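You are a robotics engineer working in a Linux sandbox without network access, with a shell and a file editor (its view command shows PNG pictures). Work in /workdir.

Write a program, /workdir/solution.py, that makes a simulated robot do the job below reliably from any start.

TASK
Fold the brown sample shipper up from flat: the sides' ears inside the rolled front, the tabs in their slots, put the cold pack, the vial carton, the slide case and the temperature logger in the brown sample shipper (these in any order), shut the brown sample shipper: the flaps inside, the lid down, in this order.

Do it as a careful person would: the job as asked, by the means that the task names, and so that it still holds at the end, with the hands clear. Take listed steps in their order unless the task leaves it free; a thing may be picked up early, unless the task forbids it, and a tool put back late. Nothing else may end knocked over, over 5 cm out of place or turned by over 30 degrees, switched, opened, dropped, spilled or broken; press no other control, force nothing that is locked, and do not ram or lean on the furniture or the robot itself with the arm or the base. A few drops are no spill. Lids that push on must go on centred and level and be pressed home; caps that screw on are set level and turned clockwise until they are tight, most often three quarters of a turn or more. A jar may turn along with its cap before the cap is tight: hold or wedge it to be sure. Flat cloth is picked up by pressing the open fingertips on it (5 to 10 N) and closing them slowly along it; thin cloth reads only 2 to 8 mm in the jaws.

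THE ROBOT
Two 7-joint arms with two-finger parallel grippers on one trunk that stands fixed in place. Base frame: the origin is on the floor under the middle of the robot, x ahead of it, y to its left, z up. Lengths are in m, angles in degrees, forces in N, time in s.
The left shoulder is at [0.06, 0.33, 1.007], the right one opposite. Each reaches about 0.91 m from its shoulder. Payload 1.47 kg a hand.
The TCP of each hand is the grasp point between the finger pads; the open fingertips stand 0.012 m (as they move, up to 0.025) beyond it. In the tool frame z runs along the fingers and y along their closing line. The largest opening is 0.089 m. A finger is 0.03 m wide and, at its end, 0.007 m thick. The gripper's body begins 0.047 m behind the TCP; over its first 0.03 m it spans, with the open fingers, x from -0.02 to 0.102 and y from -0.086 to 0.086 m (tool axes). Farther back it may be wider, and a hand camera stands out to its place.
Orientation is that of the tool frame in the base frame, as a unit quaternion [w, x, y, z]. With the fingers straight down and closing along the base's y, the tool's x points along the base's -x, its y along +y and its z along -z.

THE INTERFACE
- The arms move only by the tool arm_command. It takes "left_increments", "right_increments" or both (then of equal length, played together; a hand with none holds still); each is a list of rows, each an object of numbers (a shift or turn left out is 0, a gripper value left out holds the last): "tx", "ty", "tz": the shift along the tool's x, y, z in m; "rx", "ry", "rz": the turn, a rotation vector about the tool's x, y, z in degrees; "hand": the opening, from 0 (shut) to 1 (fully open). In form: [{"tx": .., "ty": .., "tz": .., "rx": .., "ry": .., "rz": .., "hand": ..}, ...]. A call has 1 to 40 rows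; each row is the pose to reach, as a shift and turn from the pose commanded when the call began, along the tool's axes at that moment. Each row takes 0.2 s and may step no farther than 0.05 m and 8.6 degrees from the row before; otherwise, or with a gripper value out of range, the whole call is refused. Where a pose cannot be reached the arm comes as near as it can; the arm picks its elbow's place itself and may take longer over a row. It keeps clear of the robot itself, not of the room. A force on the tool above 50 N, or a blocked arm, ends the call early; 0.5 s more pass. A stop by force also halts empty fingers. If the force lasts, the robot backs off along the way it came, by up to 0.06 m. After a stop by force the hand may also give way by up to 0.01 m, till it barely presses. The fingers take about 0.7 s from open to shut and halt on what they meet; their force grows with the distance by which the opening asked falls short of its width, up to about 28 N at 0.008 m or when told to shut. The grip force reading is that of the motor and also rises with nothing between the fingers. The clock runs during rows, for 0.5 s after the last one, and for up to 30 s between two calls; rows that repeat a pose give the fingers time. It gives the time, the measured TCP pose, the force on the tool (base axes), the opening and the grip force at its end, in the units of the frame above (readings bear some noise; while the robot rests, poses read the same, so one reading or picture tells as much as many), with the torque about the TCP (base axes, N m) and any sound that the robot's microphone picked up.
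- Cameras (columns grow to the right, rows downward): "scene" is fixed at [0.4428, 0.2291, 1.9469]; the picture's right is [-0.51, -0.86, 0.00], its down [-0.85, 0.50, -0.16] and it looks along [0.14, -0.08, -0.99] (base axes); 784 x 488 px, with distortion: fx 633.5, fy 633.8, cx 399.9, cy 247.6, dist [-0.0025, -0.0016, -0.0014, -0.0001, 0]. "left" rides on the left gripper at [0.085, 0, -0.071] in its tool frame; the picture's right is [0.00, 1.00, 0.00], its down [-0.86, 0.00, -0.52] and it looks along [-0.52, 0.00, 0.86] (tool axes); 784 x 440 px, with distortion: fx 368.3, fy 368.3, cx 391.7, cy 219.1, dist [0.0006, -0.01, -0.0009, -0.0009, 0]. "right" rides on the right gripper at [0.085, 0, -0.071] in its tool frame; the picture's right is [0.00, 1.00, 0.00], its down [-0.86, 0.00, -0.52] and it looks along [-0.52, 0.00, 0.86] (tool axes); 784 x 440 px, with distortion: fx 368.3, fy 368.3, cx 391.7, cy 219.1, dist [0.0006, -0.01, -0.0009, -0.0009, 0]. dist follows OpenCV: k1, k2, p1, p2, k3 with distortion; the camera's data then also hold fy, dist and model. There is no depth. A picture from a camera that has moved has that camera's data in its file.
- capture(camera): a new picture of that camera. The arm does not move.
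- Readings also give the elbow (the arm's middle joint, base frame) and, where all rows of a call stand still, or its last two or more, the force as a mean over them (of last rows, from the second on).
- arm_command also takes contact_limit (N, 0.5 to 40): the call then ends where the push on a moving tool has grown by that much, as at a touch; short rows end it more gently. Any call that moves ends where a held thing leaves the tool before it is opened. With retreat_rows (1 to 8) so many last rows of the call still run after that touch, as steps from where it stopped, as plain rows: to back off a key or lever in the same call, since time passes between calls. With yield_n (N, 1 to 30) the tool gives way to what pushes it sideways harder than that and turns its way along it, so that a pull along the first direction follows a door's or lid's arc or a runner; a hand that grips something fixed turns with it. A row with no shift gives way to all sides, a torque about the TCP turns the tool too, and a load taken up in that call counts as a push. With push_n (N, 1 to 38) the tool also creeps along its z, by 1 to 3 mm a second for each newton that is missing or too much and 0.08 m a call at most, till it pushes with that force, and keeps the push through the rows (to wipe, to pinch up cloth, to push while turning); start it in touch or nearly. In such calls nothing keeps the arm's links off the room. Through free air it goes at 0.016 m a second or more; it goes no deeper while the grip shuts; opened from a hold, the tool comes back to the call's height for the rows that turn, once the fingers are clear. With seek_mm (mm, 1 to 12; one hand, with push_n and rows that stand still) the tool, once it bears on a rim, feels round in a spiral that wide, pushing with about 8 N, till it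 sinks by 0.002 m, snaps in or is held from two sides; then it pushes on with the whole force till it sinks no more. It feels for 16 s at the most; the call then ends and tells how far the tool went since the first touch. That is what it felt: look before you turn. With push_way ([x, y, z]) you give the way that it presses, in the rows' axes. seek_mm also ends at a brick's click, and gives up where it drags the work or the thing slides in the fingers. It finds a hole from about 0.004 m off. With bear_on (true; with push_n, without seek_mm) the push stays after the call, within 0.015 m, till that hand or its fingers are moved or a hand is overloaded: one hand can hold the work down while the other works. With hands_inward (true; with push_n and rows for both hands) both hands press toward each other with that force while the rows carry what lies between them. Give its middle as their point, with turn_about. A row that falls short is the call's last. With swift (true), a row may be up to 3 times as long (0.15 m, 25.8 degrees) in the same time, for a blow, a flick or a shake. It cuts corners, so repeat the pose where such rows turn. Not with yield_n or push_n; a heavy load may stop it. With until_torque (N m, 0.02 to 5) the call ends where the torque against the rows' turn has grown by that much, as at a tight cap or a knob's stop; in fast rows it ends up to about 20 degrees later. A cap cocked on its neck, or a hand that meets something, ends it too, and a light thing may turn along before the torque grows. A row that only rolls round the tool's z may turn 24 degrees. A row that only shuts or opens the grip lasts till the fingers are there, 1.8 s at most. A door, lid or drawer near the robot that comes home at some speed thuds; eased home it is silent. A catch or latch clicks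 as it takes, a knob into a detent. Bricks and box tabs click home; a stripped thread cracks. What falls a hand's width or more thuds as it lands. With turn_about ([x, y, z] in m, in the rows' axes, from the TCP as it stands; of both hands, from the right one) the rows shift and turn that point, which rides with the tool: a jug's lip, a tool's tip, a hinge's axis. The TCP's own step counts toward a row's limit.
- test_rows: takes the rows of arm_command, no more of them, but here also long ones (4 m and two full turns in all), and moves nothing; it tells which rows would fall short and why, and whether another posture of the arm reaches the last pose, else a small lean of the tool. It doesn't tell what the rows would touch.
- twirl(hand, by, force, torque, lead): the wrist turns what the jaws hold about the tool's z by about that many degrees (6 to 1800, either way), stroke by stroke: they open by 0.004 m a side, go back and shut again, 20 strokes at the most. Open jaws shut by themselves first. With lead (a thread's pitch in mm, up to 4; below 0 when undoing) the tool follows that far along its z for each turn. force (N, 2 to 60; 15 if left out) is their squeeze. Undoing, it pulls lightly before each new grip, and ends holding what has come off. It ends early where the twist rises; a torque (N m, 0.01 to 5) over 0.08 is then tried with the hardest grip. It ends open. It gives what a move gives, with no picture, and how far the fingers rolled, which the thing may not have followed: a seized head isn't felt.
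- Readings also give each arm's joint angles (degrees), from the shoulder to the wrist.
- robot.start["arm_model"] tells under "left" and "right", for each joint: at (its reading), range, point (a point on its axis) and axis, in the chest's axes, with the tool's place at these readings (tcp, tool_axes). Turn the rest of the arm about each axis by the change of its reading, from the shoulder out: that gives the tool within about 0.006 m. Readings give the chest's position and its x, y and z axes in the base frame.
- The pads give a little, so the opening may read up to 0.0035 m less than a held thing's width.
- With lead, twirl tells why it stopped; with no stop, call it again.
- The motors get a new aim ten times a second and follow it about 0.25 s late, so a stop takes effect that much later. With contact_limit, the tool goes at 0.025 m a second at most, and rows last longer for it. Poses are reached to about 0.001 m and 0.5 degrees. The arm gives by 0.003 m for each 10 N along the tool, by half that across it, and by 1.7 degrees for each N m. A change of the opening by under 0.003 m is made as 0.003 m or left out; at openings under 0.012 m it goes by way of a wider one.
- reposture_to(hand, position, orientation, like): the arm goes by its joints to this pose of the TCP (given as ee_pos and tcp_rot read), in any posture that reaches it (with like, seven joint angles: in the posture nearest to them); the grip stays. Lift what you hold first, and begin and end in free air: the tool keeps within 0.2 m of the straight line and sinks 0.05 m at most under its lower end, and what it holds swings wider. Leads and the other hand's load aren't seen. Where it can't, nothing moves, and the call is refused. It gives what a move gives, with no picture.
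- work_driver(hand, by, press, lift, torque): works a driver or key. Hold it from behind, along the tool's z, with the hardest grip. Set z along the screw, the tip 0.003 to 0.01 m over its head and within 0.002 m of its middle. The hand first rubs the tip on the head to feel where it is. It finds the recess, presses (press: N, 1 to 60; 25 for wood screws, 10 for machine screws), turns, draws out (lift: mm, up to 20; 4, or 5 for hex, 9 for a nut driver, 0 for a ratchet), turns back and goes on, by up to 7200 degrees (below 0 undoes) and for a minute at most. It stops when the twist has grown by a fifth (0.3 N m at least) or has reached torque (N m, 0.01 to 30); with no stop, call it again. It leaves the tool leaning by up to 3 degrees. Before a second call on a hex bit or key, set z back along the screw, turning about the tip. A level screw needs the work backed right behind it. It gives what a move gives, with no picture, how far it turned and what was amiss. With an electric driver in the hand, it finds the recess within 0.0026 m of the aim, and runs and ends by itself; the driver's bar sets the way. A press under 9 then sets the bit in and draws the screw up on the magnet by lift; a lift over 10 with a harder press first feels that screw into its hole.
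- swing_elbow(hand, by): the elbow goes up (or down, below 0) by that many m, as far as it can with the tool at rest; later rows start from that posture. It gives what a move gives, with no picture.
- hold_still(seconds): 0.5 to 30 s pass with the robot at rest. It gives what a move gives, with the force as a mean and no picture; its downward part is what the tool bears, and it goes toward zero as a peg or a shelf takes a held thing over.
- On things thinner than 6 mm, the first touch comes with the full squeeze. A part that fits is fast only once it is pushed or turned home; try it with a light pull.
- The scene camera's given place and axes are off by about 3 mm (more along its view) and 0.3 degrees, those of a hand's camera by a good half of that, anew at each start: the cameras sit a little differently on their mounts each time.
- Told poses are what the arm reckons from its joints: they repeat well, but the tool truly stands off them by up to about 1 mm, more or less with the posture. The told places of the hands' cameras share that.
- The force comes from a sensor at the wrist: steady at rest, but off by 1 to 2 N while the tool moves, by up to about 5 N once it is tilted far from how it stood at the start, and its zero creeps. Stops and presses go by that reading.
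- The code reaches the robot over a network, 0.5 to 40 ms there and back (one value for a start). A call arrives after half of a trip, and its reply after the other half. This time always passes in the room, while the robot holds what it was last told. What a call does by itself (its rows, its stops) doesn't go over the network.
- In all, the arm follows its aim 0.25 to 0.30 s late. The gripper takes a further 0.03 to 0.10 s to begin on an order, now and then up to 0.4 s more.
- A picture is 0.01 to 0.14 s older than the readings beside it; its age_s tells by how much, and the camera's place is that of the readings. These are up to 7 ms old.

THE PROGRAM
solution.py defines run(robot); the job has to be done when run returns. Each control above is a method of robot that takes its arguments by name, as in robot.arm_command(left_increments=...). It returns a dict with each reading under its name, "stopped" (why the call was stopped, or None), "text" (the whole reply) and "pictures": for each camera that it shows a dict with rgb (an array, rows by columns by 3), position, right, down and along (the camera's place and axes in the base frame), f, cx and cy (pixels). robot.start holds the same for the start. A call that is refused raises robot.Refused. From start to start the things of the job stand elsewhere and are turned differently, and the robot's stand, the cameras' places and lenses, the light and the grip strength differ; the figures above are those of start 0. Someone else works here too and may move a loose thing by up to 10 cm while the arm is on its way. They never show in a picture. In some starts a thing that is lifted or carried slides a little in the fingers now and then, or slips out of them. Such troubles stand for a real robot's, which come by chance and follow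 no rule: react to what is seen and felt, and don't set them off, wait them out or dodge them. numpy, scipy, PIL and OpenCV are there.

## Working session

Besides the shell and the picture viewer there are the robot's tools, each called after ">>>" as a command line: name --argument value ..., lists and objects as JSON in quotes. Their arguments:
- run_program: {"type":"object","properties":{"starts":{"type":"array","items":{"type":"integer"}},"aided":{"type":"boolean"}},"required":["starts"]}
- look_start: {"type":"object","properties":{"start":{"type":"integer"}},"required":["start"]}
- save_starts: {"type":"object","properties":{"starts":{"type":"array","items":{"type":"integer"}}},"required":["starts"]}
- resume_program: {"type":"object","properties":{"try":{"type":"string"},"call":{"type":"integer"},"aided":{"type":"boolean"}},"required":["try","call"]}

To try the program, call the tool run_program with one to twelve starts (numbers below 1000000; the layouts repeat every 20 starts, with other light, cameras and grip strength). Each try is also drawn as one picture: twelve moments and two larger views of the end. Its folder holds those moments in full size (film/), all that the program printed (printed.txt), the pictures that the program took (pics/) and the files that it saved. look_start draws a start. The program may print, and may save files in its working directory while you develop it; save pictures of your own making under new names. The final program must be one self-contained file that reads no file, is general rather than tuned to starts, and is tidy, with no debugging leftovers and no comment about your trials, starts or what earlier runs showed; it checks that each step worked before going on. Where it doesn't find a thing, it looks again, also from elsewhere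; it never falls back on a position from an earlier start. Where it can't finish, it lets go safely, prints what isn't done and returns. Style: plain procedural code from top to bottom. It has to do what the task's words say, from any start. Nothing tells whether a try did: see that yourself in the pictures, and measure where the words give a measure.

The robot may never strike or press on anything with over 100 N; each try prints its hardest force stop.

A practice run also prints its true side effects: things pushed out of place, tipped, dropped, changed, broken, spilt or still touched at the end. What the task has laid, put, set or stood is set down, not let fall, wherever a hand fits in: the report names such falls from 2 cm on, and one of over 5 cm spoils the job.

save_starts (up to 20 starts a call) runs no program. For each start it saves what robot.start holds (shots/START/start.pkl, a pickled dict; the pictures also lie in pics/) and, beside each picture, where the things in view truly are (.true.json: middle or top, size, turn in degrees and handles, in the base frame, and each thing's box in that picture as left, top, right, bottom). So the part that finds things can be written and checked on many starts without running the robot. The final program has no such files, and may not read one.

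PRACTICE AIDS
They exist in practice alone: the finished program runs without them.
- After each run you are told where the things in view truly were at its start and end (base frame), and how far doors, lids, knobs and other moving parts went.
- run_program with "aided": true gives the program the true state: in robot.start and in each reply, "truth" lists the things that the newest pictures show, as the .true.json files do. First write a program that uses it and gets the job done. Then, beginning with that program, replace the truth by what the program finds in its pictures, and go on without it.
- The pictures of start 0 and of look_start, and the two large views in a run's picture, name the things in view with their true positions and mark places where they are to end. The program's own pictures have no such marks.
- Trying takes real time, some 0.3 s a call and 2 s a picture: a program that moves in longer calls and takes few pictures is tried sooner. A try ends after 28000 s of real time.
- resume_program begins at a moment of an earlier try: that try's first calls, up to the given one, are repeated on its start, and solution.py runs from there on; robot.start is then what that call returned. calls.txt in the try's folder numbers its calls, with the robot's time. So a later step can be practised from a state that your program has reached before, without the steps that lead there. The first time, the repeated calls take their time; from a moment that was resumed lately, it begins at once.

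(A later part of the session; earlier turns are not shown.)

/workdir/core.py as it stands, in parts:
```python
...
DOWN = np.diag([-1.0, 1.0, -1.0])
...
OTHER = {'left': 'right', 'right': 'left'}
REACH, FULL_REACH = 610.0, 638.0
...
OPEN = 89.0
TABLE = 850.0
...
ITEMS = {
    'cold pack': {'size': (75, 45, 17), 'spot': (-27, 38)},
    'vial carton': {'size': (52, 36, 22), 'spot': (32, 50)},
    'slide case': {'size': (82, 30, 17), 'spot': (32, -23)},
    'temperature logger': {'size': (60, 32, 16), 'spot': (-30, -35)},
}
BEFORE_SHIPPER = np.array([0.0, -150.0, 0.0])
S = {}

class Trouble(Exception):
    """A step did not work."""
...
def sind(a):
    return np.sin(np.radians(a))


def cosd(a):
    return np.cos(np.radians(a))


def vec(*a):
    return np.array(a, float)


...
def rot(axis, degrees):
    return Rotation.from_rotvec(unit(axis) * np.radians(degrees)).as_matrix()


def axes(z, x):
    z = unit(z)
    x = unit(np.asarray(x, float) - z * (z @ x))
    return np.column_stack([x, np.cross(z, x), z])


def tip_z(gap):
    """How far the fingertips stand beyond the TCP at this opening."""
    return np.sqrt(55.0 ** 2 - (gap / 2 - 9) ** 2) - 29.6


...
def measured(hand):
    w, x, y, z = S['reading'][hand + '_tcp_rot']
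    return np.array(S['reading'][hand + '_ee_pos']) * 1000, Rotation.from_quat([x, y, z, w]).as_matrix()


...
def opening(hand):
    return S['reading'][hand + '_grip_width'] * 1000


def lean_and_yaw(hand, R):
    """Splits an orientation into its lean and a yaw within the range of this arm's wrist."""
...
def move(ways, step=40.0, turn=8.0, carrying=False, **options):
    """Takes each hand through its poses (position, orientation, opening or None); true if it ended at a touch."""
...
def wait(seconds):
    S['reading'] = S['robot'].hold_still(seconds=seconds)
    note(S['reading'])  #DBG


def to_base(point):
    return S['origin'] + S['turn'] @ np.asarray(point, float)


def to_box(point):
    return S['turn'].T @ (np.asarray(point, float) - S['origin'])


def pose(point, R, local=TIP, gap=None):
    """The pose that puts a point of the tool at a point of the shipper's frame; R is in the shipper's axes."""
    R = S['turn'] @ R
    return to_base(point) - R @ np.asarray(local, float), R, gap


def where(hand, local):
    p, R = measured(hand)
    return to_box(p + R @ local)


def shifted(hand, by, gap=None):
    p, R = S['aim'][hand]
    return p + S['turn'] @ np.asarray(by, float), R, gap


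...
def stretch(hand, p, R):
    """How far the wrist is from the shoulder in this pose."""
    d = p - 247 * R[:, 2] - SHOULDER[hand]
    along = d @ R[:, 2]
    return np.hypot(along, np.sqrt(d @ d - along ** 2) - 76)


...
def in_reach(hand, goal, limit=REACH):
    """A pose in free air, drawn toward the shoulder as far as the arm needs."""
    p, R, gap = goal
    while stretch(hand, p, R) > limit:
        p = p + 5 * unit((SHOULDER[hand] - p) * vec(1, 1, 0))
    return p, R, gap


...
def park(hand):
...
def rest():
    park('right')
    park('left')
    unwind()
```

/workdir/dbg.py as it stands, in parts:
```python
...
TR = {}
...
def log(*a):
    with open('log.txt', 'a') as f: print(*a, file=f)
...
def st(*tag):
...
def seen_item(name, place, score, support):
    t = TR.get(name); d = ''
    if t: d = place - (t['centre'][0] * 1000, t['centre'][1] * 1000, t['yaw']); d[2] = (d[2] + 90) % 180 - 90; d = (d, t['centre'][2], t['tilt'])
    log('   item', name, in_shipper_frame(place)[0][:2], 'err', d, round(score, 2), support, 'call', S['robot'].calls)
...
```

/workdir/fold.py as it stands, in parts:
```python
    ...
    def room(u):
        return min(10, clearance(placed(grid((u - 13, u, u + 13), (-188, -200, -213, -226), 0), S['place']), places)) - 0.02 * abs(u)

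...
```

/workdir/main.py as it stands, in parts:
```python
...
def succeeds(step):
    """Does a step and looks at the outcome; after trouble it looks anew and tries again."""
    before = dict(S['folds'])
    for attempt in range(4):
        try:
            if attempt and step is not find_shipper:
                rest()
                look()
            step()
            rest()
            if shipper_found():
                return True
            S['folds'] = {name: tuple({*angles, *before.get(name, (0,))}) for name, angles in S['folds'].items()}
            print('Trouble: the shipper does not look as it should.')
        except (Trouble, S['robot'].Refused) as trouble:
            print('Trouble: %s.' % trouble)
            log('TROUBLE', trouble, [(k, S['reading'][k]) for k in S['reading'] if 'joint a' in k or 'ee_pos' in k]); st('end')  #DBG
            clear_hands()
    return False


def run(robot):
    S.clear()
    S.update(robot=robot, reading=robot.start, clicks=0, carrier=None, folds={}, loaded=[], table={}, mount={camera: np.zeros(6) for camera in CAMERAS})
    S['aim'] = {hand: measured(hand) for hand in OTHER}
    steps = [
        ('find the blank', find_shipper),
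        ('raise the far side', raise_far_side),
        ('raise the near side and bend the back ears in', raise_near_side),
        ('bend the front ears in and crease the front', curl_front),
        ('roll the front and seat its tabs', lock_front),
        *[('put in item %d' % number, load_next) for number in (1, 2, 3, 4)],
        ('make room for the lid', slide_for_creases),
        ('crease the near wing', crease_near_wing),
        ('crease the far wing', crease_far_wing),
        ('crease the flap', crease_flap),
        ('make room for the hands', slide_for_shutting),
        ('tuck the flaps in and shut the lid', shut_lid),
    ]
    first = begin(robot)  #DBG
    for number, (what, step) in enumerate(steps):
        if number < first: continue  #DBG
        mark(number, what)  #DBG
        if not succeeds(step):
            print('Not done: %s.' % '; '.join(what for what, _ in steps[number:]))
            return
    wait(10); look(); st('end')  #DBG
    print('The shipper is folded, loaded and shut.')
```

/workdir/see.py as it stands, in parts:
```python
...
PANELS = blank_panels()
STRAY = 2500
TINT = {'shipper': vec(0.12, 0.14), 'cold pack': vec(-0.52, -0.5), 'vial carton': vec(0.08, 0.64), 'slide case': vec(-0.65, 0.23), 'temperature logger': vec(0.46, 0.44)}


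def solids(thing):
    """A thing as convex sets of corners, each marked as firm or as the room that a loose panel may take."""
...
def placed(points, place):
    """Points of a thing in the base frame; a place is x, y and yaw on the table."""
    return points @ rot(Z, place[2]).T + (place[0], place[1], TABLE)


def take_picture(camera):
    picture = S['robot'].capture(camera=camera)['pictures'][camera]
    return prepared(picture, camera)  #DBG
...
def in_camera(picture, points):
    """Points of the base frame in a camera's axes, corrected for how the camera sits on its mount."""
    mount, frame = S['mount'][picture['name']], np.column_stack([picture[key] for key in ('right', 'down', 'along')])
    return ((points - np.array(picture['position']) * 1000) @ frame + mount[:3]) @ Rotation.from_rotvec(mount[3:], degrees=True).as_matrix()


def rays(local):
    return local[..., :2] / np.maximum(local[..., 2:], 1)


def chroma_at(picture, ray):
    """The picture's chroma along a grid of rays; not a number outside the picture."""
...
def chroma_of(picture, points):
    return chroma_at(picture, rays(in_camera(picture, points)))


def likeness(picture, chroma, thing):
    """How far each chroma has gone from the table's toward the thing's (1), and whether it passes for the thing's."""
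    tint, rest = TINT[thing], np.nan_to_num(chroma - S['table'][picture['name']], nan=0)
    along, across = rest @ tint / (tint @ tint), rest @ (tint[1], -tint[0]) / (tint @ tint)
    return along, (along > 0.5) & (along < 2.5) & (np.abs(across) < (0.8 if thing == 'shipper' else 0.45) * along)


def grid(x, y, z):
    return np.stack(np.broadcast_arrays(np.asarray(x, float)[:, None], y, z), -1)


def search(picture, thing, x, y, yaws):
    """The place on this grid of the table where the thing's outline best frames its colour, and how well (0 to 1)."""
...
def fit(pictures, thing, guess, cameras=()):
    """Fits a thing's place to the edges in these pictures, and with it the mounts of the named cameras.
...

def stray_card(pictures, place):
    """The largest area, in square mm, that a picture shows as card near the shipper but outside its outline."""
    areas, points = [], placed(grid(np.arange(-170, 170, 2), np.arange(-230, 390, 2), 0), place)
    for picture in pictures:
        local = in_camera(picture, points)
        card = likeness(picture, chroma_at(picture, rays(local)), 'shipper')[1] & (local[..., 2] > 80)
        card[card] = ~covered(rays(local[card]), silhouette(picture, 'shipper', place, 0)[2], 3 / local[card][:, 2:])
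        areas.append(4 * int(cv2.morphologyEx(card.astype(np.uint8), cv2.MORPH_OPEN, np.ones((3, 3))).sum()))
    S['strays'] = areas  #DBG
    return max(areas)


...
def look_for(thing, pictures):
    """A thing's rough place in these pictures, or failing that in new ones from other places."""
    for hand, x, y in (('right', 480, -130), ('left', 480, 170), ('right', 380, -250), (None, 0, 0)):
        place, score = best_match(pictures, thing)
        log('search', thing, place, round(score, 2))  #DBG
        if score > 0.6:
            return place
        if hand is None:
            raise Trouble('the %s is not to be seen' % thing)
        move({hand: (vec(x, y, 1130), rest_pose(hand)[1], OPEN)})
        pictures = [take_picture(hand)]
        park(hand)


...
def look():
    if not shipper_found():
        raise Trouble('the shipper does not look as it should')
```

```bash
cd /workdir && cp load.py bak/load_053.py && cp main.py bak/main_053.py && cp see.py bak/see_053.py && cp core.py bak/core_053.py && cp fold.py bak/fold_053.py && cp lid.py bak/lid_053.py && cat > load.py <<'E'


def outside(points, half):
    """How far points lie outside a rectangle around the origin; below 0 inside it."""
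    out = np.abs(points[..., :2]) - half
    return np.linalg.norm(np.maximum(out, 0), axis=-1) + np.minimum(out.max(-1), 0)


def clearance(points, places):
    """How far these points of the base frame stay from the items at these places."""
    apart = [outside((points - (x, y, 0)) @ rot(Z, yaw), np.divide(ITEMS[name]['size'][:2], 2)).min() for name, (x, y, yaw) in places.items()]
    return min(apart, default=99)


def find_items():
    """The places of all items; those that are loaded go along with the shipper."""
    places = {name: vec(*to_base((*ITEMS[name]['spot'], 0))[:2], S['place'][2] + 90) for name in S['loaded']}
    return places | {name: fit(S['pictures'], name, look_for(name, S['pictures']))[0] for name in ITEMS if name not in places}


def in_shipper_frame(place):
    return to_box((place[0], place[1], TABLE)), rot(Z, place[2] - S['place'][2]) @ U


def from_walls(place):
    return outside(in_shipper_frame(place)[0], WALLS)


def survey(hand, name, near):
    """An item's place from pictures taken around it; notes how high and at what slant it lies."""
    (p, R), pictures = S['aim'][hand], []
    for by in ((0, 0, 0), (0, 90, 0), (80, 0, 0), (0, -90, 0)):
        move({hand: in_reach(hand, (vec(*(p + R @ by)[:2], TABLE + 135), R, OPEN))})
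        pictures.append(take_picture(hand))
    middle, frame = free_pose(pictures + [take_picture('scene')], name, vec(near[0], near[1], TABLE + 20))
    move({hand: (p, R, None)})
    up, high = S['turn'].T @ frame[:, 2] * np.sign(frame[2, 2]), middle[2] - TABLE
    if up[2] < cosd(15) or high > ITEMS[name]['size'][2] / 2 + 10:
        S['askew'][name] = (10 * up * (1, 1, 0) + W * max(high - 10, 3), up)
    along = frame[:, 0] if abs(frame[2, 0]) < abs(frame[2, 1]) else np.cross(frame[:, 1], Z)
    surveyed(name, middle, frame)  #DBG
    return vec(middle[0], middle[1], np.degrees(np.arctan2(along[1], along[0])))


def close_look(hand, name, near):
    """An item's place in a new picture of the hand's camera, taken from the label in the middle of its top."""
    picture, around, (length, width, height) = take_picture(hand), np.arange(-150, 150, 1.5), ITEMS[name]['size']
    guess, score = search(picture, name, near[0] + around, near[1] + around, range(0, 180, 6))
    if score < LEAST_MATCH[name]:
        raise Trouble('the %s is not under the hand' % name)
    S['askew'].pop(name, None)
    x, y = (np.arange(-side / 2 - 6, side / 2 + 6, 0.4) for side in (length, width))
    top = placed(grid(x, y, height + 3 * (from_walls(guess) < 0)), guess)
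    coloured = likeness(picture, chroma_of(picture, top), name)[0] > 0.5
    for outline in cv2.findContours(coloured.astype(np.uint8), cv2.RETR_LIST, cv2.CHAIN_APPROX_NONE)[0]:
        (column, row), sides, turn = cv2.minAreaRect(outline)
        if np.abs(0.4 * np.sort(sides) - (0.5 * width, 0.72 * length)).max() < 3.5:
            middle = placed(vec(x[0] + 0.4 * row, y[0] + 0.4 * column, 0), guess)
            seen_item(name, vec(middle[0], middle[1], guess[2] - (turn + 45) % 90 + 45), score, np.round(0.4 * np.sort(sides) - (0.5 * width, 0.72 * length), 1))  #DBG
            return vec(middle[0], middle[1], guess[2] - (turn + 45) % 90 + 45)
    seen_item(name, guess, score, 'NO LABEL')  #DBG
    return survey(hand, name, guess)


def grip_pose(grip, end, high, gap=None):
    """The pose that holds an item high over one end of its way, the hand's top leaning away from the camera's side."""
    centre, camera, lean = grip[end]
    R = rot(np.cross(camera, W), lean) @ axes(-W, camera)
    point = centre + W * (4.5 + 15 * abs(sind(lean)) + high) + camera * 5 * sind(lean)
    return in_reach(grip['hand'], pose(point, R, (0, 0, tip_z(grip['width'])), gap), FULL_REACH + 5)


def wrist_room(hand, R):
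    """How many degrees this orientation is from the ends of the wrist's range."""
    yaw = lean_and_yaw(hand, R)[1] * (1 if hand == 'left' else -1)
    return min(yaw, 315 - yaw)


def finger_room(name, side):
    """How far the fingers stay from the walls and the other items when they take this one by its width (side 1) or its length (0)."""
    half, others = ITEMS[name]['size'][side] / 2, {other: place for other, place in S['items'].items() if other != name}
    fingers = placed(grid((-15, 0, 15), (-half - 18, -half - 7, half + 7, half + 18), 0) @ rot(Z, 90 - 90 * side), S['items'][name])
    return min(clearance(fingers, others), np.abs(outside((fingers - S['origin']) @ S['turn'], WALLS)).min() - 10)


def free_table(name):
    """A place before the shipper where an item can be set down on its way."""
    others = {other: place for other, place in S['items'].items() if other != name}
    u = max((0, 40, -40, 80), key=lambda u: min(0, clearance(placed(grid((u - 40, u, u + 40), (-185, -150, -115), 0), S['place']), others)))
    return vec(u, -150, 0)


def plan_grip(name, side, goal, steepest):
    """The hand, the least lean and the camera's side at both ends with which an arm takes an item and lays it flat at its goal."""
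    plans, (centre, along) = [], in_shipper_frame(S['items'][name] + (0, 0, 90 - 90 * side))
    offset, up = S['askew'].get(name, (0, W))
    for hand, lean, here, there in product(OTHER, range(-15, steepest + 1, 5), (along, -along), (V, -V)):
        level = lean + np.degrees(np.arctan2(up @ here, up[2]))
        tipped = np.clip(level, -15, 45 if there[1] > 0 else steepest if name not in S['askew'] else 15)
        grip = {'hand': hand, 'width': ITEMS[name]['size'][side], 'from': (centre + offset, here, lean), 'to': (goal, there, tipped)}
        ends = [grip_pose(grip, 'from', 30), grip_pose(grip, 'to', 60)]
        far = max(stretch(hand, p, R) for p, R, _ in ends)
        if far < FULL_REACH and all(wrist_room(hand, R) > 0 for _, R, _ in ends) and abs(up @ np.cross(W, along)) < 0.7:
            yaws = [lean_and_yaw(hand, R)[1] for _, R, _ in ends]
            cost = abs(lean) + abs(level - tipped) + 0.03 * (np.ptp(yaws) + np.abs(yaws).max()) + 4 * (hand == 'left') + 0.3 * max(0, far - REACH)
            plans.append((cost, grip))
    return min(plans, key=lambda plan: plan[0])[1] if plans else None


def choose_grip(name):
    """A grip that takes an item to its spot, or else one that brings it to the free table before the shipper."""
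    choices = [(1, vec(*ITEMS[name]['spot'], 3), 30), (1, free_table(name), 45), (0, free_table(name), 45)][name in S['askew']:]
    for choice in sorted(choices, key=lambda choice: -min(finger_room(name, choice[0]), -5)):
        grip = plan_grip(name, *choice)
        if grip:
            return grip
    raise Trouble('the %s is out of reach' % name)


def make_way(hand):
    side = 1 if hand == 'left' else -1
    aside = vec(300, 470 * side, 1130)
    if np.linalg.norm(S['aim'][hand][0] - aside) > 5:
        park(hand)
        move({hand: (aside, rot(Z, 50 * side) @ DOWN, OPEN)})


def pick_up(name):
    """Looks at an item from close by and grips it."""
    for _ in range(4):
        grip, before, askew = choose_grip(name), S['items'][name], name in S['askew']
        hand, width, (_, here, lean) = grip['hand'], grip['width'], grip['from']
        log(name, hand, grip['from'], grip['to'], width, round(finger_room(name, 1)))  #DBG
        make_way(OTHER[hand])
        move({hand: [grip_pose(grip, 'from', high, width + 10) for high in (115, 80)]})
        place = S['items'][name] = close_look(hand, name, before)
        if np.linalg.norm((place - before)[:2]) < 15 and abs(sind(place[2] - before[2])) < 0.25 and askew == (name in S['askew']):
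            break
    else:
        raise Trouble('the %s does not stay in place' % name)
    centre, along = in_shipper_frame(place)
    here = max((rot(W, turn) @ along for turn in (0, 90, 180, 270)), key=lambda way: way @ here)
    grip['from'] = (centre + S['askew'].get(name, (0, W))[0], here, lean)
    move({hand: grip_pose(grip, 'from', 55 if askew or from_walls(place) < 70 else 24, width + 10)})
    if move({hand: grip_pose(grip, 'from', 0)}, contact_limit=4):
        st('met', where(hand, vec(0, 0, tip_z(width))))  #DBG
        move({hand: shifted(hand, (0, 0, 0), width + 3)})
        if move({hand: grip_pose(grip, 'from', 0)}, contact_limit=8):
            raise Trouble('the fingers met something on the way to the %s' % name)
    move({hand: grip_pose(grip, 'from', 0, width - 9)})
    st('grip', opening(hand))  #DBG
    check_grip(grip, name)
    return grip


def check_grip(grip, name):
    if abs(opening(grip['hand']) - grip['width'] + 1) > 4:
        raise Trouble('the %s is not in the fingers' % name)


def lower_item(grip, name, way):
    """Carries an item along this way and lowers it till it rests; gives how far above its goal that is."""
    move({grip['hand']: way}, step=30, carrying=True)
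    st('over', opening(grip['hand']))  #DBG
    check_grip(grip, name)
    move({grip['hand']: grip_pose(grip, 'to', -3.5)}, carrying=True, contact_limit=3)
    st('down', opening(grip['hand']), where(grip['hand'], vec(0, 0, tip_z(grip['width']))))  #DBG
    return (measured(grip['hand'])[0] - grip_pose(grip, 'to', 0)[0])[2]


def carry(name):
    """Sets an item down at its spot in the shipper, or before the shipper; true if it is the spot."""
    grip = pick_up(name)
    hand, (goal, there, lean) = grip['hand'], grip['to']
    S['carrier'], high, at_spot = hand, 95 if name in S['askew'] else 58, goal[2] > 0
    grip['wall'] = (vec(goal[0], -150, 0), there, lean)
    low = grip['from'][0][1] < -170 and name not in S['askew']
    way = [('from', 8), ('from', 28), ('wall', high)] if low else [('from', 8), ('from', high - grip['from'][0][2] / 2)]
    if lower_item(grip, name, [grip_pose(grip, *point) for point in way + [('to', high - goal[2])]]) > 12 and at_spot:
        S['loaded'], at_spot, over = [], False, grip_pose(grip, 'to', 85)
        grip['to'] = (free_table(name), there, lean)
        lower_item(grip, name, [over, grip_pose(grip, 'to', 85)])
    move({hand: shifted(hand, (0, 0, 0), grip['width'] + 6)})
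    S['carrier'] = None
    S['askew'].pop(name, None)
    move({hand: grip_pose(grip, 'to', 80)}, step=20)
    if at_spot:
        S['items'][name] = close_look(hand, name, to_base(goal))
    return at_spot and name not in S['askew']


def load_items():
    """Takes first what lies in or near the shipper, then what leaves the fingers most room."""
    for _ in range(12):
        S['items'] = find_items()
        left = [name for name in ITEMS if name not in S['loaded']]
        name = max(left, key=lambda name: (-np.digitize(from_walls(S['items'][name]), (0, 85)), finger_room(name, 1)))
        laid = carry(name)
        rest()
        look()
        centre, along = in_shipper_frame(S['items'][name])
        if laid and np.linalg.norm(centre[:2] - ITEMS[name]['spot']) < 7 and abs(along[0]) < 0.15:
            S['loaded'].append(name)
        if len(S['loaded']) == len(ITEMS):
            return
    raise Trouble('the %s is not at its spot' % name)
E
python3 - <<'E'
s=open('core.py').read()
s=s.replace("BEFORE_SHIPPER = np.array([0.0, -150.0, 0.0])\n","WALLS = (76.5, 89.0)\n")
open('core.py','w').write(s)
s=open('see.py').read()
s=s.replace("STRAY = 2500\n","STRAY = 2500\nLEAST_MATCH = {'shipper': 0.6} | {name: 0.25 for name in ITEMS}\nBEARINGS = np.array([(cosd(a), sind(a)) for a in range(0, 360, 15)]).T\n")
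s=s.replace("        if score > 0.6:\n","        if score > LEAST_MATCH[thing]:\n")
s=s.replace('''def stray_card(''','''def free_pose(pictures, name, near):
    """An item's middle and axes, however it lies, from how far its colour reaches to all sides in these pictures."""
    corners, span, views = solids(name)[0][0] - (0, 0, ITEMS[name]['size'][2] / 2), np.arange(-85, 85, 0.5), []
    for picture in pictures:
        local = in_camera(picture, near)
        ray = rays(local) + grid(span, span, 0)[..., :2] / local[2]
        coloured = likeness(picture, chroma_at(picture, ray), name)[1].astype(np.uint8)
        ray = ray[cv2.morphologyEx(coloured, cv2.MORPH_OPEN, np.ones((6, 6))) > 0]
        if len(ray) > 800:
            views.append((picture, (ray @ BEARINGS).max(0), local[2]))
    if len(views) < 3:
        raise Trouble('the %s is not under the hand' % name)

    def errors(values):
        points = values[:3] + Rotation.from_rotvec(values[3:], degrees=True).apply(corners)
        return np.concatenate([((rays(in_camera(picture, points)) @ BEARINGS).max(0) - seen) * depth for picture, seen, depth in views])

    turns = [Rotation.from_euler('xyz', (*tilt, yaw), degrees=True) for tilt in ((0, 0), (90, 0), (0, 50), (0, -50)) for yaw in (0, 45, 90, 135)]
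    rough = [least_squares(errors, np.r_[near, turn.as_rotvec(degrees=True)], loss='soft_l1', max_nfev=15) for turn in turns]
    fine = [least_squares(errors, result.x, loss='cauchy', max_nfev=30) for result in sorted(rough, key=lambda result: result.cost)[:5]]
    values = min(fine, key=lambda result: result.cost).x
    S['costs'] = [round(r.cost) for r in fine], len(views)  #DBG
    return values[:3], Rotation.from_rotvec(values[3:], degrees=True).as_matrix()


def stray_card(''')
open('see.py','w').write(s)
s=open('main.py').read()
s=s.replace("        *[('put in item %d' % number, load_next) for number in (1, 2, 3, 4)],\n","        ('put the items in', load_items),\n")
s=s.replace("    for attempt in range(4):\n        try:","    for attempt in range(12 if step is load_items else 4):\n        try:")
s=s.replace("loaded=[], ","loaded=[], askew={}, ")
open('main.py','w').write(s)
s=open('dbg.py').read()
s+='''def surveyed(name, middle, frame):
    t = TR.get(name)
    log('   survey', name, to_box(middle), 'up', np.round(S['turn'].T @ frame[:, 2] * np.sign(frame[2, 2]), 2).tolist(), 'tilt %.0f' % np.degrees(np.arccos(abs(frame[2, 2]))), 'true tilt', t['tilt'], 'err', middle - np.array(t['centre']) * 1000, S['costs'], 'call', S['robot'].calls)
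'''
open('dbg.py','w').write(s)
E
cat > x2.py <<'E'

RNG = np.random.default_rng(int(abs(SEED)))
real_lower = lower_item
DROPS = [0]
def lower_item(grip, name, way):
    if grip['to'][0][2] > 0 and grip['from'][0][1] < -120 and DROPS[0] < 9 and RNG.random() < 0.8:
        DROPS[0] += 1
        v = RNG.uniform(-125, -45) if RNG.random() < 0.8 else RNG.uniform(-45, grip['to'][0][1])
        grip['drop'] = (vec(grip['to'][0][0], v, 0),) + grip['to'][1:]
        log('EMULATED DROP', name, round(v))
        move({grip['hand']: way[:-1] + [grip_pose(grip, 'drop', 56)]}, carrying=True)
        move({grip['hand']: shifted(grip['hand'], (0, 8, 0), grip['width'] + 5)})
        wait(0.5); t = TR[name]; log('   fell to', to_box(np.array(t['centre']) * 1000), 'tilt', t['tilt'])
        raise Trouble('emulated')
    return real_lower(grip, name, way)
def slide_for_creases():
    for n in ITEMS: t = TR[n]; log('final', n, to_box(np.array(t['centre']) * 1000), t['tilt'], t['yaw'])
    raise SystemExit
E
grep "===== 5" runs/053_start7[15]/log.txt runs/053_start69/log.txt
python3 build.py 053_start75 5; (echo "SEED=1"; cat x2.py) >> solution.py; python3 -m pyflakes solution.py 2>/dev/null | head
```

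```text
runs/053_start71/log.txt:===== 5 put in item 1 406.8 call 269
runs/053_start75/log.txt:===== 5 put in item 1 375.6 call 238
runs/053_start69/log.txt:===== 5 put in item 1 373.1 call 240
```

```bash
cd /workdir && ls && wc -l core.py see.py fold.py load.py lid.py main.py dbg.py x2.py && cat load.py && cat x2.py
```

```text
an1.py
an2.py
an3.py
an4.py
an5.py
an6.py
bak
build.py
cl.py
cl2.py
cl3.py
cl4.py
close.pkl
core.py
dbg.py
dev.py
e1.py
e2.py
e3.py
e4.py
e5.py
e6.py
e7.py
e8.py
e9.py
fold.py
j1.py
j2.py
jl.py
jt.py
lay.py
lib0.py
lib1.py
lid.py
load.py
main.py
old
p1.py
pics
post.py
runs
see.py
sheet.py
shots
solution.py
start0
t1.py
t2.py
t3.py
t4.py
t5.py
tr.sh
v
x1.py
x2.py
  252 core.py
  303 see.py
  339 fold.py
  206 load.py
  192 lid.py
   68 main.py
   57 dbg.py
   18 x2.py
 1435 total


def outside(points, half):
    """How far points lie outside a rectangle around the origin; below 0 inside it."""
    out = np.abs(points[..., :2]) - half
    return np.linalg.norm(np.maximum(out, 0), axis=-1) + np.minimum(out.max(-1), 0)


def clearance(points, places):
    """How far these points of the base frame stay from the items at these places."""
    apart = [outside((points - (x, y, 0)) @ rot(Z, yaw), np.divide(ITEMS[name]['size'][:2], 2)).min() for name, (x, y, yaw) in places.items()]
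    return min(apart, default=99)


def find_items():
    """The places of all items; those that are loaded go along with the shipper."""
    places = {name: vec(*to_base((*ITEMS[name]['spot'], 0))[:2], S['place'][2] + 90) for name in S['loaded']}
    return places | {name: fit(S['pictures'], name, look_for(name, S['pictures']))[0] for name in ITEMS if name not in places}


def in_shipper_frame(place):
    return to_box((place[0], place[1], TABLE)), rot(Z, place[2] - S['place'][2]) @ U


def from_walls(place):
    return outside(in_shipper_frame(place)[0], WALLS)


def survey(hand, name, near):
    """An item's place from pictures taken around it; notes how high and at what slant it lies."""
    (p, R), pictures = S['aim'][hand], []
    for by in ((0, 0, 0), (0, 90, 0), (80, 0, 0), (0, -90, 0)):
        move({hand: in_reach(hand, (vec(*(p + R @ by)[:2], TABLE + 135), R, OPEN))})
        pictures.append(take_picture(hand))
    middle, frame = free_pose(pictures + [take_picture('scene')], name, vec(near[0], near[1], TABLE + 20))
    move({hand: (p, R, None)})
    up, high = S['turn'].T @ frame[:, 2] * np.sign(frame[2, 2]), middle[2] - TABLE
    if up[2] < cosd(15) or high > ITEMS[name]['size'][2] / 2 + 10:
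        S['askew'][name] = (10 * up * (1, 1, 0) + W * max(high - 10, 3), up)
    along = frame[:, 0] if abs(frame[2, 0]) < abs(frame[2, 1]) else np.cross(frame[:, 1], Z)
    surveyed(name, middle, frame)  #DBG
    return vec(middle[0], middle[1], np.degrees(np.arctan2(along[1], along[0])))


def close_look(hand, name, near):
    """An item's place in a new picture of the hand's camera, taken from the label in the middle of its top."""
    picture, around, (length, width, height) = take_picture(hand), np.arange(-150, 150, 1.5), ITEMS[name]['size']
    guess, score = search(picture, name, near[0] + around, near[1] + around, range(0, 180, 6))
    if score < LEAST_MATCH[name]:
        raise Trouble('the %s is not under the hand' % name)
    S['askew'].pop(name, None)
    x, y = (np.arange(-side / 2 - 6, side / 2 + 6, 0.4) for side in (length, width))
    top = placed(grid(x, y, height + 3 * (from_walls(guess) < 0)), guess)
    coloured = likeness(picture, chroma_of(picture, top), name)[0] > 0.5
    for outline in cv2.findContours(coloured.astype(np.uint8), cv2.RETR_LIST, cv2.CHAIN_APPROX_NONE)[0]:
        (column, row), sides, turn = cv2.minAreaRect(outline)
        if np.abs(0.4 * np.sort(sides) - (0.5 * width, 0.72 * length)).max() < 3.5:
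            middle = placed(vec(x[0] + 0.4 * row, y[0] + 0.4 * column, 0), guess)
            seen_item(name, vec(middle[0], middle[1], guess[2] - (turn + 45) % 90 + 45), score, np.round(0.4 * np.sort(sides) - (0.5 * width, 0.72 * length), 1))  #DBG
            return vec(middle[0], middle[1], guess[2] - (turn + 45) % 90 + 45)
    seen_item(name, guess, score, 'NO LABEL')  #DBG
    return survey(hand, name, guess)


def grip_pose(grip, end, high, gap=None):
    """The pose that holds an item high over one end of its way, the hand's top leaning away from the camera's side."""
    centre, camera, lean = grip[end]
    R = rot(np.cross(camera, W), lean) @ axes(-W, camera)
    point = centre + W * (4.5 + 15 * abs(sind(lean)) + high) + camera * 5 * sind(lean)
    return in_reach(grip['hand'], pose(point, R, (0, 0, tip_z(grip['width'])), gap), FULL_REACH + 5)


def wrist_room(hand, R):
    """How many degrees this orientation is from the ends of the wrist's range."""
    yaw = lean_and_yaw(hand, R)[1] * (1 if hand == 'left' else -1)
    return min(yaw, 315 - yaw)


def finger_room(name, side):
    """How far the fingers stay from the walls and the other items when they take this one by its width (side 1) or its length (0)."""
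    half, others = ITEMS[name]['size'][side] / 2, {other: place for other, place in S['items'].items() if other != name}
    fingers = placed(grid((-15, 0, 15), (-half - 18, -half - 7, half + 7, half + 18), 0) @ rot(Z, 90 - 90 * side), S['items'][name])
    return min(clearance(fingers, others), np.abs(outside((fingers - S['origin']) @ S['turn'], WALLS)).min() - 10)


def free_table(name):
    """A place before the shipper where an item can be set down on its way."""
    others = {other: place for other, place in S['items'].items() if other != name}
    u = max((0, 40, -40, 80), key=lambda u: min(0, clearance(placed(grid((u - 40, u, u + 40), (-185, -150, -115), 0), S['place']), others)))
    return vec(u, -150, 0)


def plan_grip(name, side, goal, steepest):
    """The hand, the least lean and the camera's side at both ends with which an arm takes an item and lays it flat at its goal."""
    plans, (centre, along) = [], in_shipper_frame(S['items'][name] + (0, 0, 90 - 90 * side))
    offset, up = S['askew'].get(name, (0, W))
    for hand, lean, here, there in product(OTHER, range(-15, steepest + 1, 5), (along, -along), (V, -V)):
        level = lean + np.degrees(np.arctan2(up @ here, up[2]))
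        tipped = np.clip(level, -15, 45 if there[1] > 0 else steepest if name not in S['askew'] else 15)
        grip = {'hand': hand, 'width': ITEMS[name]['size'][side], 'from': (centre + offset, here, lean), 'to': (goal, there, tipped)}
        ends = [grip_pose(grip, 'from', 30), grip_pose(grip, 'to', 60)]
        far = max(stretch(hand, p, R) for p, R, _ in ends)
        if far < FULL_REACH and all(wrist_room(hand, R) > 0 for _, R, _ in ends) and abs(up @ np.cross(W, along)) < 0.7:
            yaws = [lean_and_yaw(hand, R)[1] for _, R, _ in ends]
            cost = abs(lean) + abs(level - tipped) + 0.03 * (np.ptp(yaws) + np.abs(yaws).max()) + 4 * (hand == 'left') + 0.3 * max(0, far - REACH)
            plans.append((cost, grip))
    return min(plans, key=lambda plan: plan[0])[1] if plans else None


def choose_grip(name):
    """A grip that takes an item to its spot, or else one that brings it to the free table before the shipper."""
    choices = [(1, vec(*ITEMS[name]['spot'], 3), 30), (1, free_table(name), 45), (0, free_table(name), 45)][name in S['askew']:]
    for choice in sorted(choices, key=lambda choice: -min(finger_room(name, choice[0]), -5)):
        grip = plan_grip(name, *choice)
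        if grip:
            return grip
    raise Trouble('the %s is out of reach' % name)


def make_way(hand):
    side = 1 if hand == 'left' else -1
    aside = vec(300, 470 * side, 1130)
    if np.linalg.norm(S['aim'][hand][0] - aside) > 5:
        park(hand)
        move({hand: (aside, rot(Z, 50 * side) @ DOWN, OPEN)})


def pick_up(name):
    """Looks at an item from close by and grips it."""
    for _ in range(4):
        grip, before, askew = choose_grip(name), S['items'][name], name in S['askew']
        hand, width, (_, here, lean) = grip['hand'], grip['width'], grip['from']
        log(name, hand, grip['from'], grip['to'], width, round(finger_room(name, 1)))  #DBG
        make_way(OTHER[hand])
        move({hand: [grip_pose(grip, 'from', high, width + 10) for high in (115, 80)]})
        place = S['items'][name] = close_look(hand, name, before)
        if np.linalg.norm((place - before)[:2]) < 15 and abs(sind(place[2] - before[2])) < 0.25 and askew == (name in S['askew']):
            break
    else:
        raise Trouble('the %s does not stay in place' % name)
    centre, along = in_shipper_frame(place)
    here = max((rot(W, turn) @ along for turn in (0, 90, 180, 270)), key=lambda way: way @ here)
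    grip['from'] = (centre + S['askew'].get(name, (0, W))[0], here, lean)
    move({hand: grip_pose(grip, 'from', 55 if askew or from_walls(place) < 70 else 24, width + 10)})
    if move({hand: grip_pose(grip, 'from', 0)}, contact_limit=4):
        st('met', where(hand, vec(0, 0, tip_z(width))))  #DBG
        move({hand: shifted(hand, (0, 0, 0), width + 3)})
        if move({hand: grip_pose(grip, 'from', 0)}, contact_limit=8):
            raise Trouble('the fingers met something on the way to the %s' % name)
    move({hand: grip_pose(grip, 'from', 0, width - 9)})
    st('grip', opening(hand))  #DBG
    check_grip(grip, name)
    return grip


def check_grip(grip, name):
    if abs(opening(grip['hand']) - grip['width'] + 1) > 4:
        raise Trouble('the %s is not in the fingers' % name)


def lower_item(grip, name, way):
    """Carries an item along this way and lowers it till it rests; gives how far above its goal that is."""
    move({grip['hand']: way}, step=30, carrying=True)
    st('over', opening(grip['hand']))  #DBG
    check_grip(grip, name)
    move({grip['hand']: grip_pose(grip, 'to', -3.5)}, carrying=True, contact_limit=3)
    st('down', opening(grip['hand']), where(grip['hand'], vec(0, 0, tip_z(grip['width']))))  #DBG
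    return (measured(grip['hand'])[0] - grip_pose(grip, 'to', 0)[0])[2]


def carry(name):
    """Sets an item down at its spot in the shipper, or before the shipper; true if it is the spot."""
    grip = pick_up(name)
    hand, (goal, there, lean) = grip['hand'], grip['to']
    S['carrier'], high, at_spot = hand, 95 if name in S['askew'] else 58, goal[2] > 0
    grip['wall'] = (vec(goal[0], -150, 0), there, lean)
    low = grip['from'][0][1] < -170 and name not in S['askew']
    way = [('from', 8), ('from', 28), ('wall', high)] if low else [('from', 8), ('from', high - grip['from'][0][2] / 2)]
    if lower_item(grip, name, [grip_pose(grip, *point) for point in way + [('to', high - goal[2])]]) > 12 and at_spot:
        S['loaded'], at_spot, over = [], False, grip_pose(grip, 'to', 85)
        grip['to'] = (free_table(name), there, lean)
        lower_item(grip, name, [over, grip_pose(grip, 'to', 85)])
    move({hand: shifted(hand, (0, 0, 0), grip['width'] + 6)})
    S['carrier'] = None
    S['askew'].pop(name, None)
    move({hand: grip_pose(grip, 'to', 80)}, step=20)
    if at_spot:
        S['items'][name] = close_look(hand, name, to_base(goal))
    return at_spot and name not in S['askew']


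def load_items():
    """Takes first what lies in or near the shipper, then what leaves the fingers most room."""
    for _ in range(12):
        S['items'] = find_items()
        left = [name for name in ITEMS if name not in S['loaded']]
        name = max(left, key=lambda name: (-np.digitize(from_walls(S['items'][name]), (0, 85)), finger_room(name, 1)))
        laid = carry(name)
        rest()
        look()
        centre, along = in_shipper_frame(S['items'][name])
        if laid and np.linalg.norm(centre[:2] - ITEMS[name]['spot']) < 7 and abs(along[0]) < 0.15:
            S['loaded'].append(name)
        if len(S['loaded']) == len(ITEMS):
            return
    raise Trouble('the %s is not at its spot' % name)

RNG = np.random.default_rng(int(abs(SEED)))
real_lower = lower_item
DROPS = [0]
def lower_item(grip, name, way):
    if grip['to'][0][2] > 0 and grip['from'][0][1] < -120 and DROPS[0] < 9 and RNG.random() < 0.8:
        DROPS[0] += 1
        v = RNG.uniform(-125, -45) if RNG.random() < 0.8 else RNG.uniform(-45, grip['to'][0][1])
        grip['drop'] = (vec(grip['to'][0][0], v, 0),) + grip['to'][1:]
        log('EMULATED DROP', name, round(v))
        move({grip['hand']: way[:-1] + [grip_pose(grip, 'drop', 56)]}, carrying=True)
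        move({grip['hand']: shifted(grip['hand'], (0, 8, 0), grip['width'] + 5)})
        wait(0.5); t = TR[name]; log('   fell to', to_box(np.array(t['centre']) * 1000), 'tilt', t['tilt'])
        raise Trouble('emulated')
    return real_lower(grip, name, way)
def slide_for_creases():
    for n in ITEMS: t = TR[n]; log('final', n, to_box(np.array(t['centre']) * 1000), t['tilt'], t['yaw'])
    raise SystemExit
```

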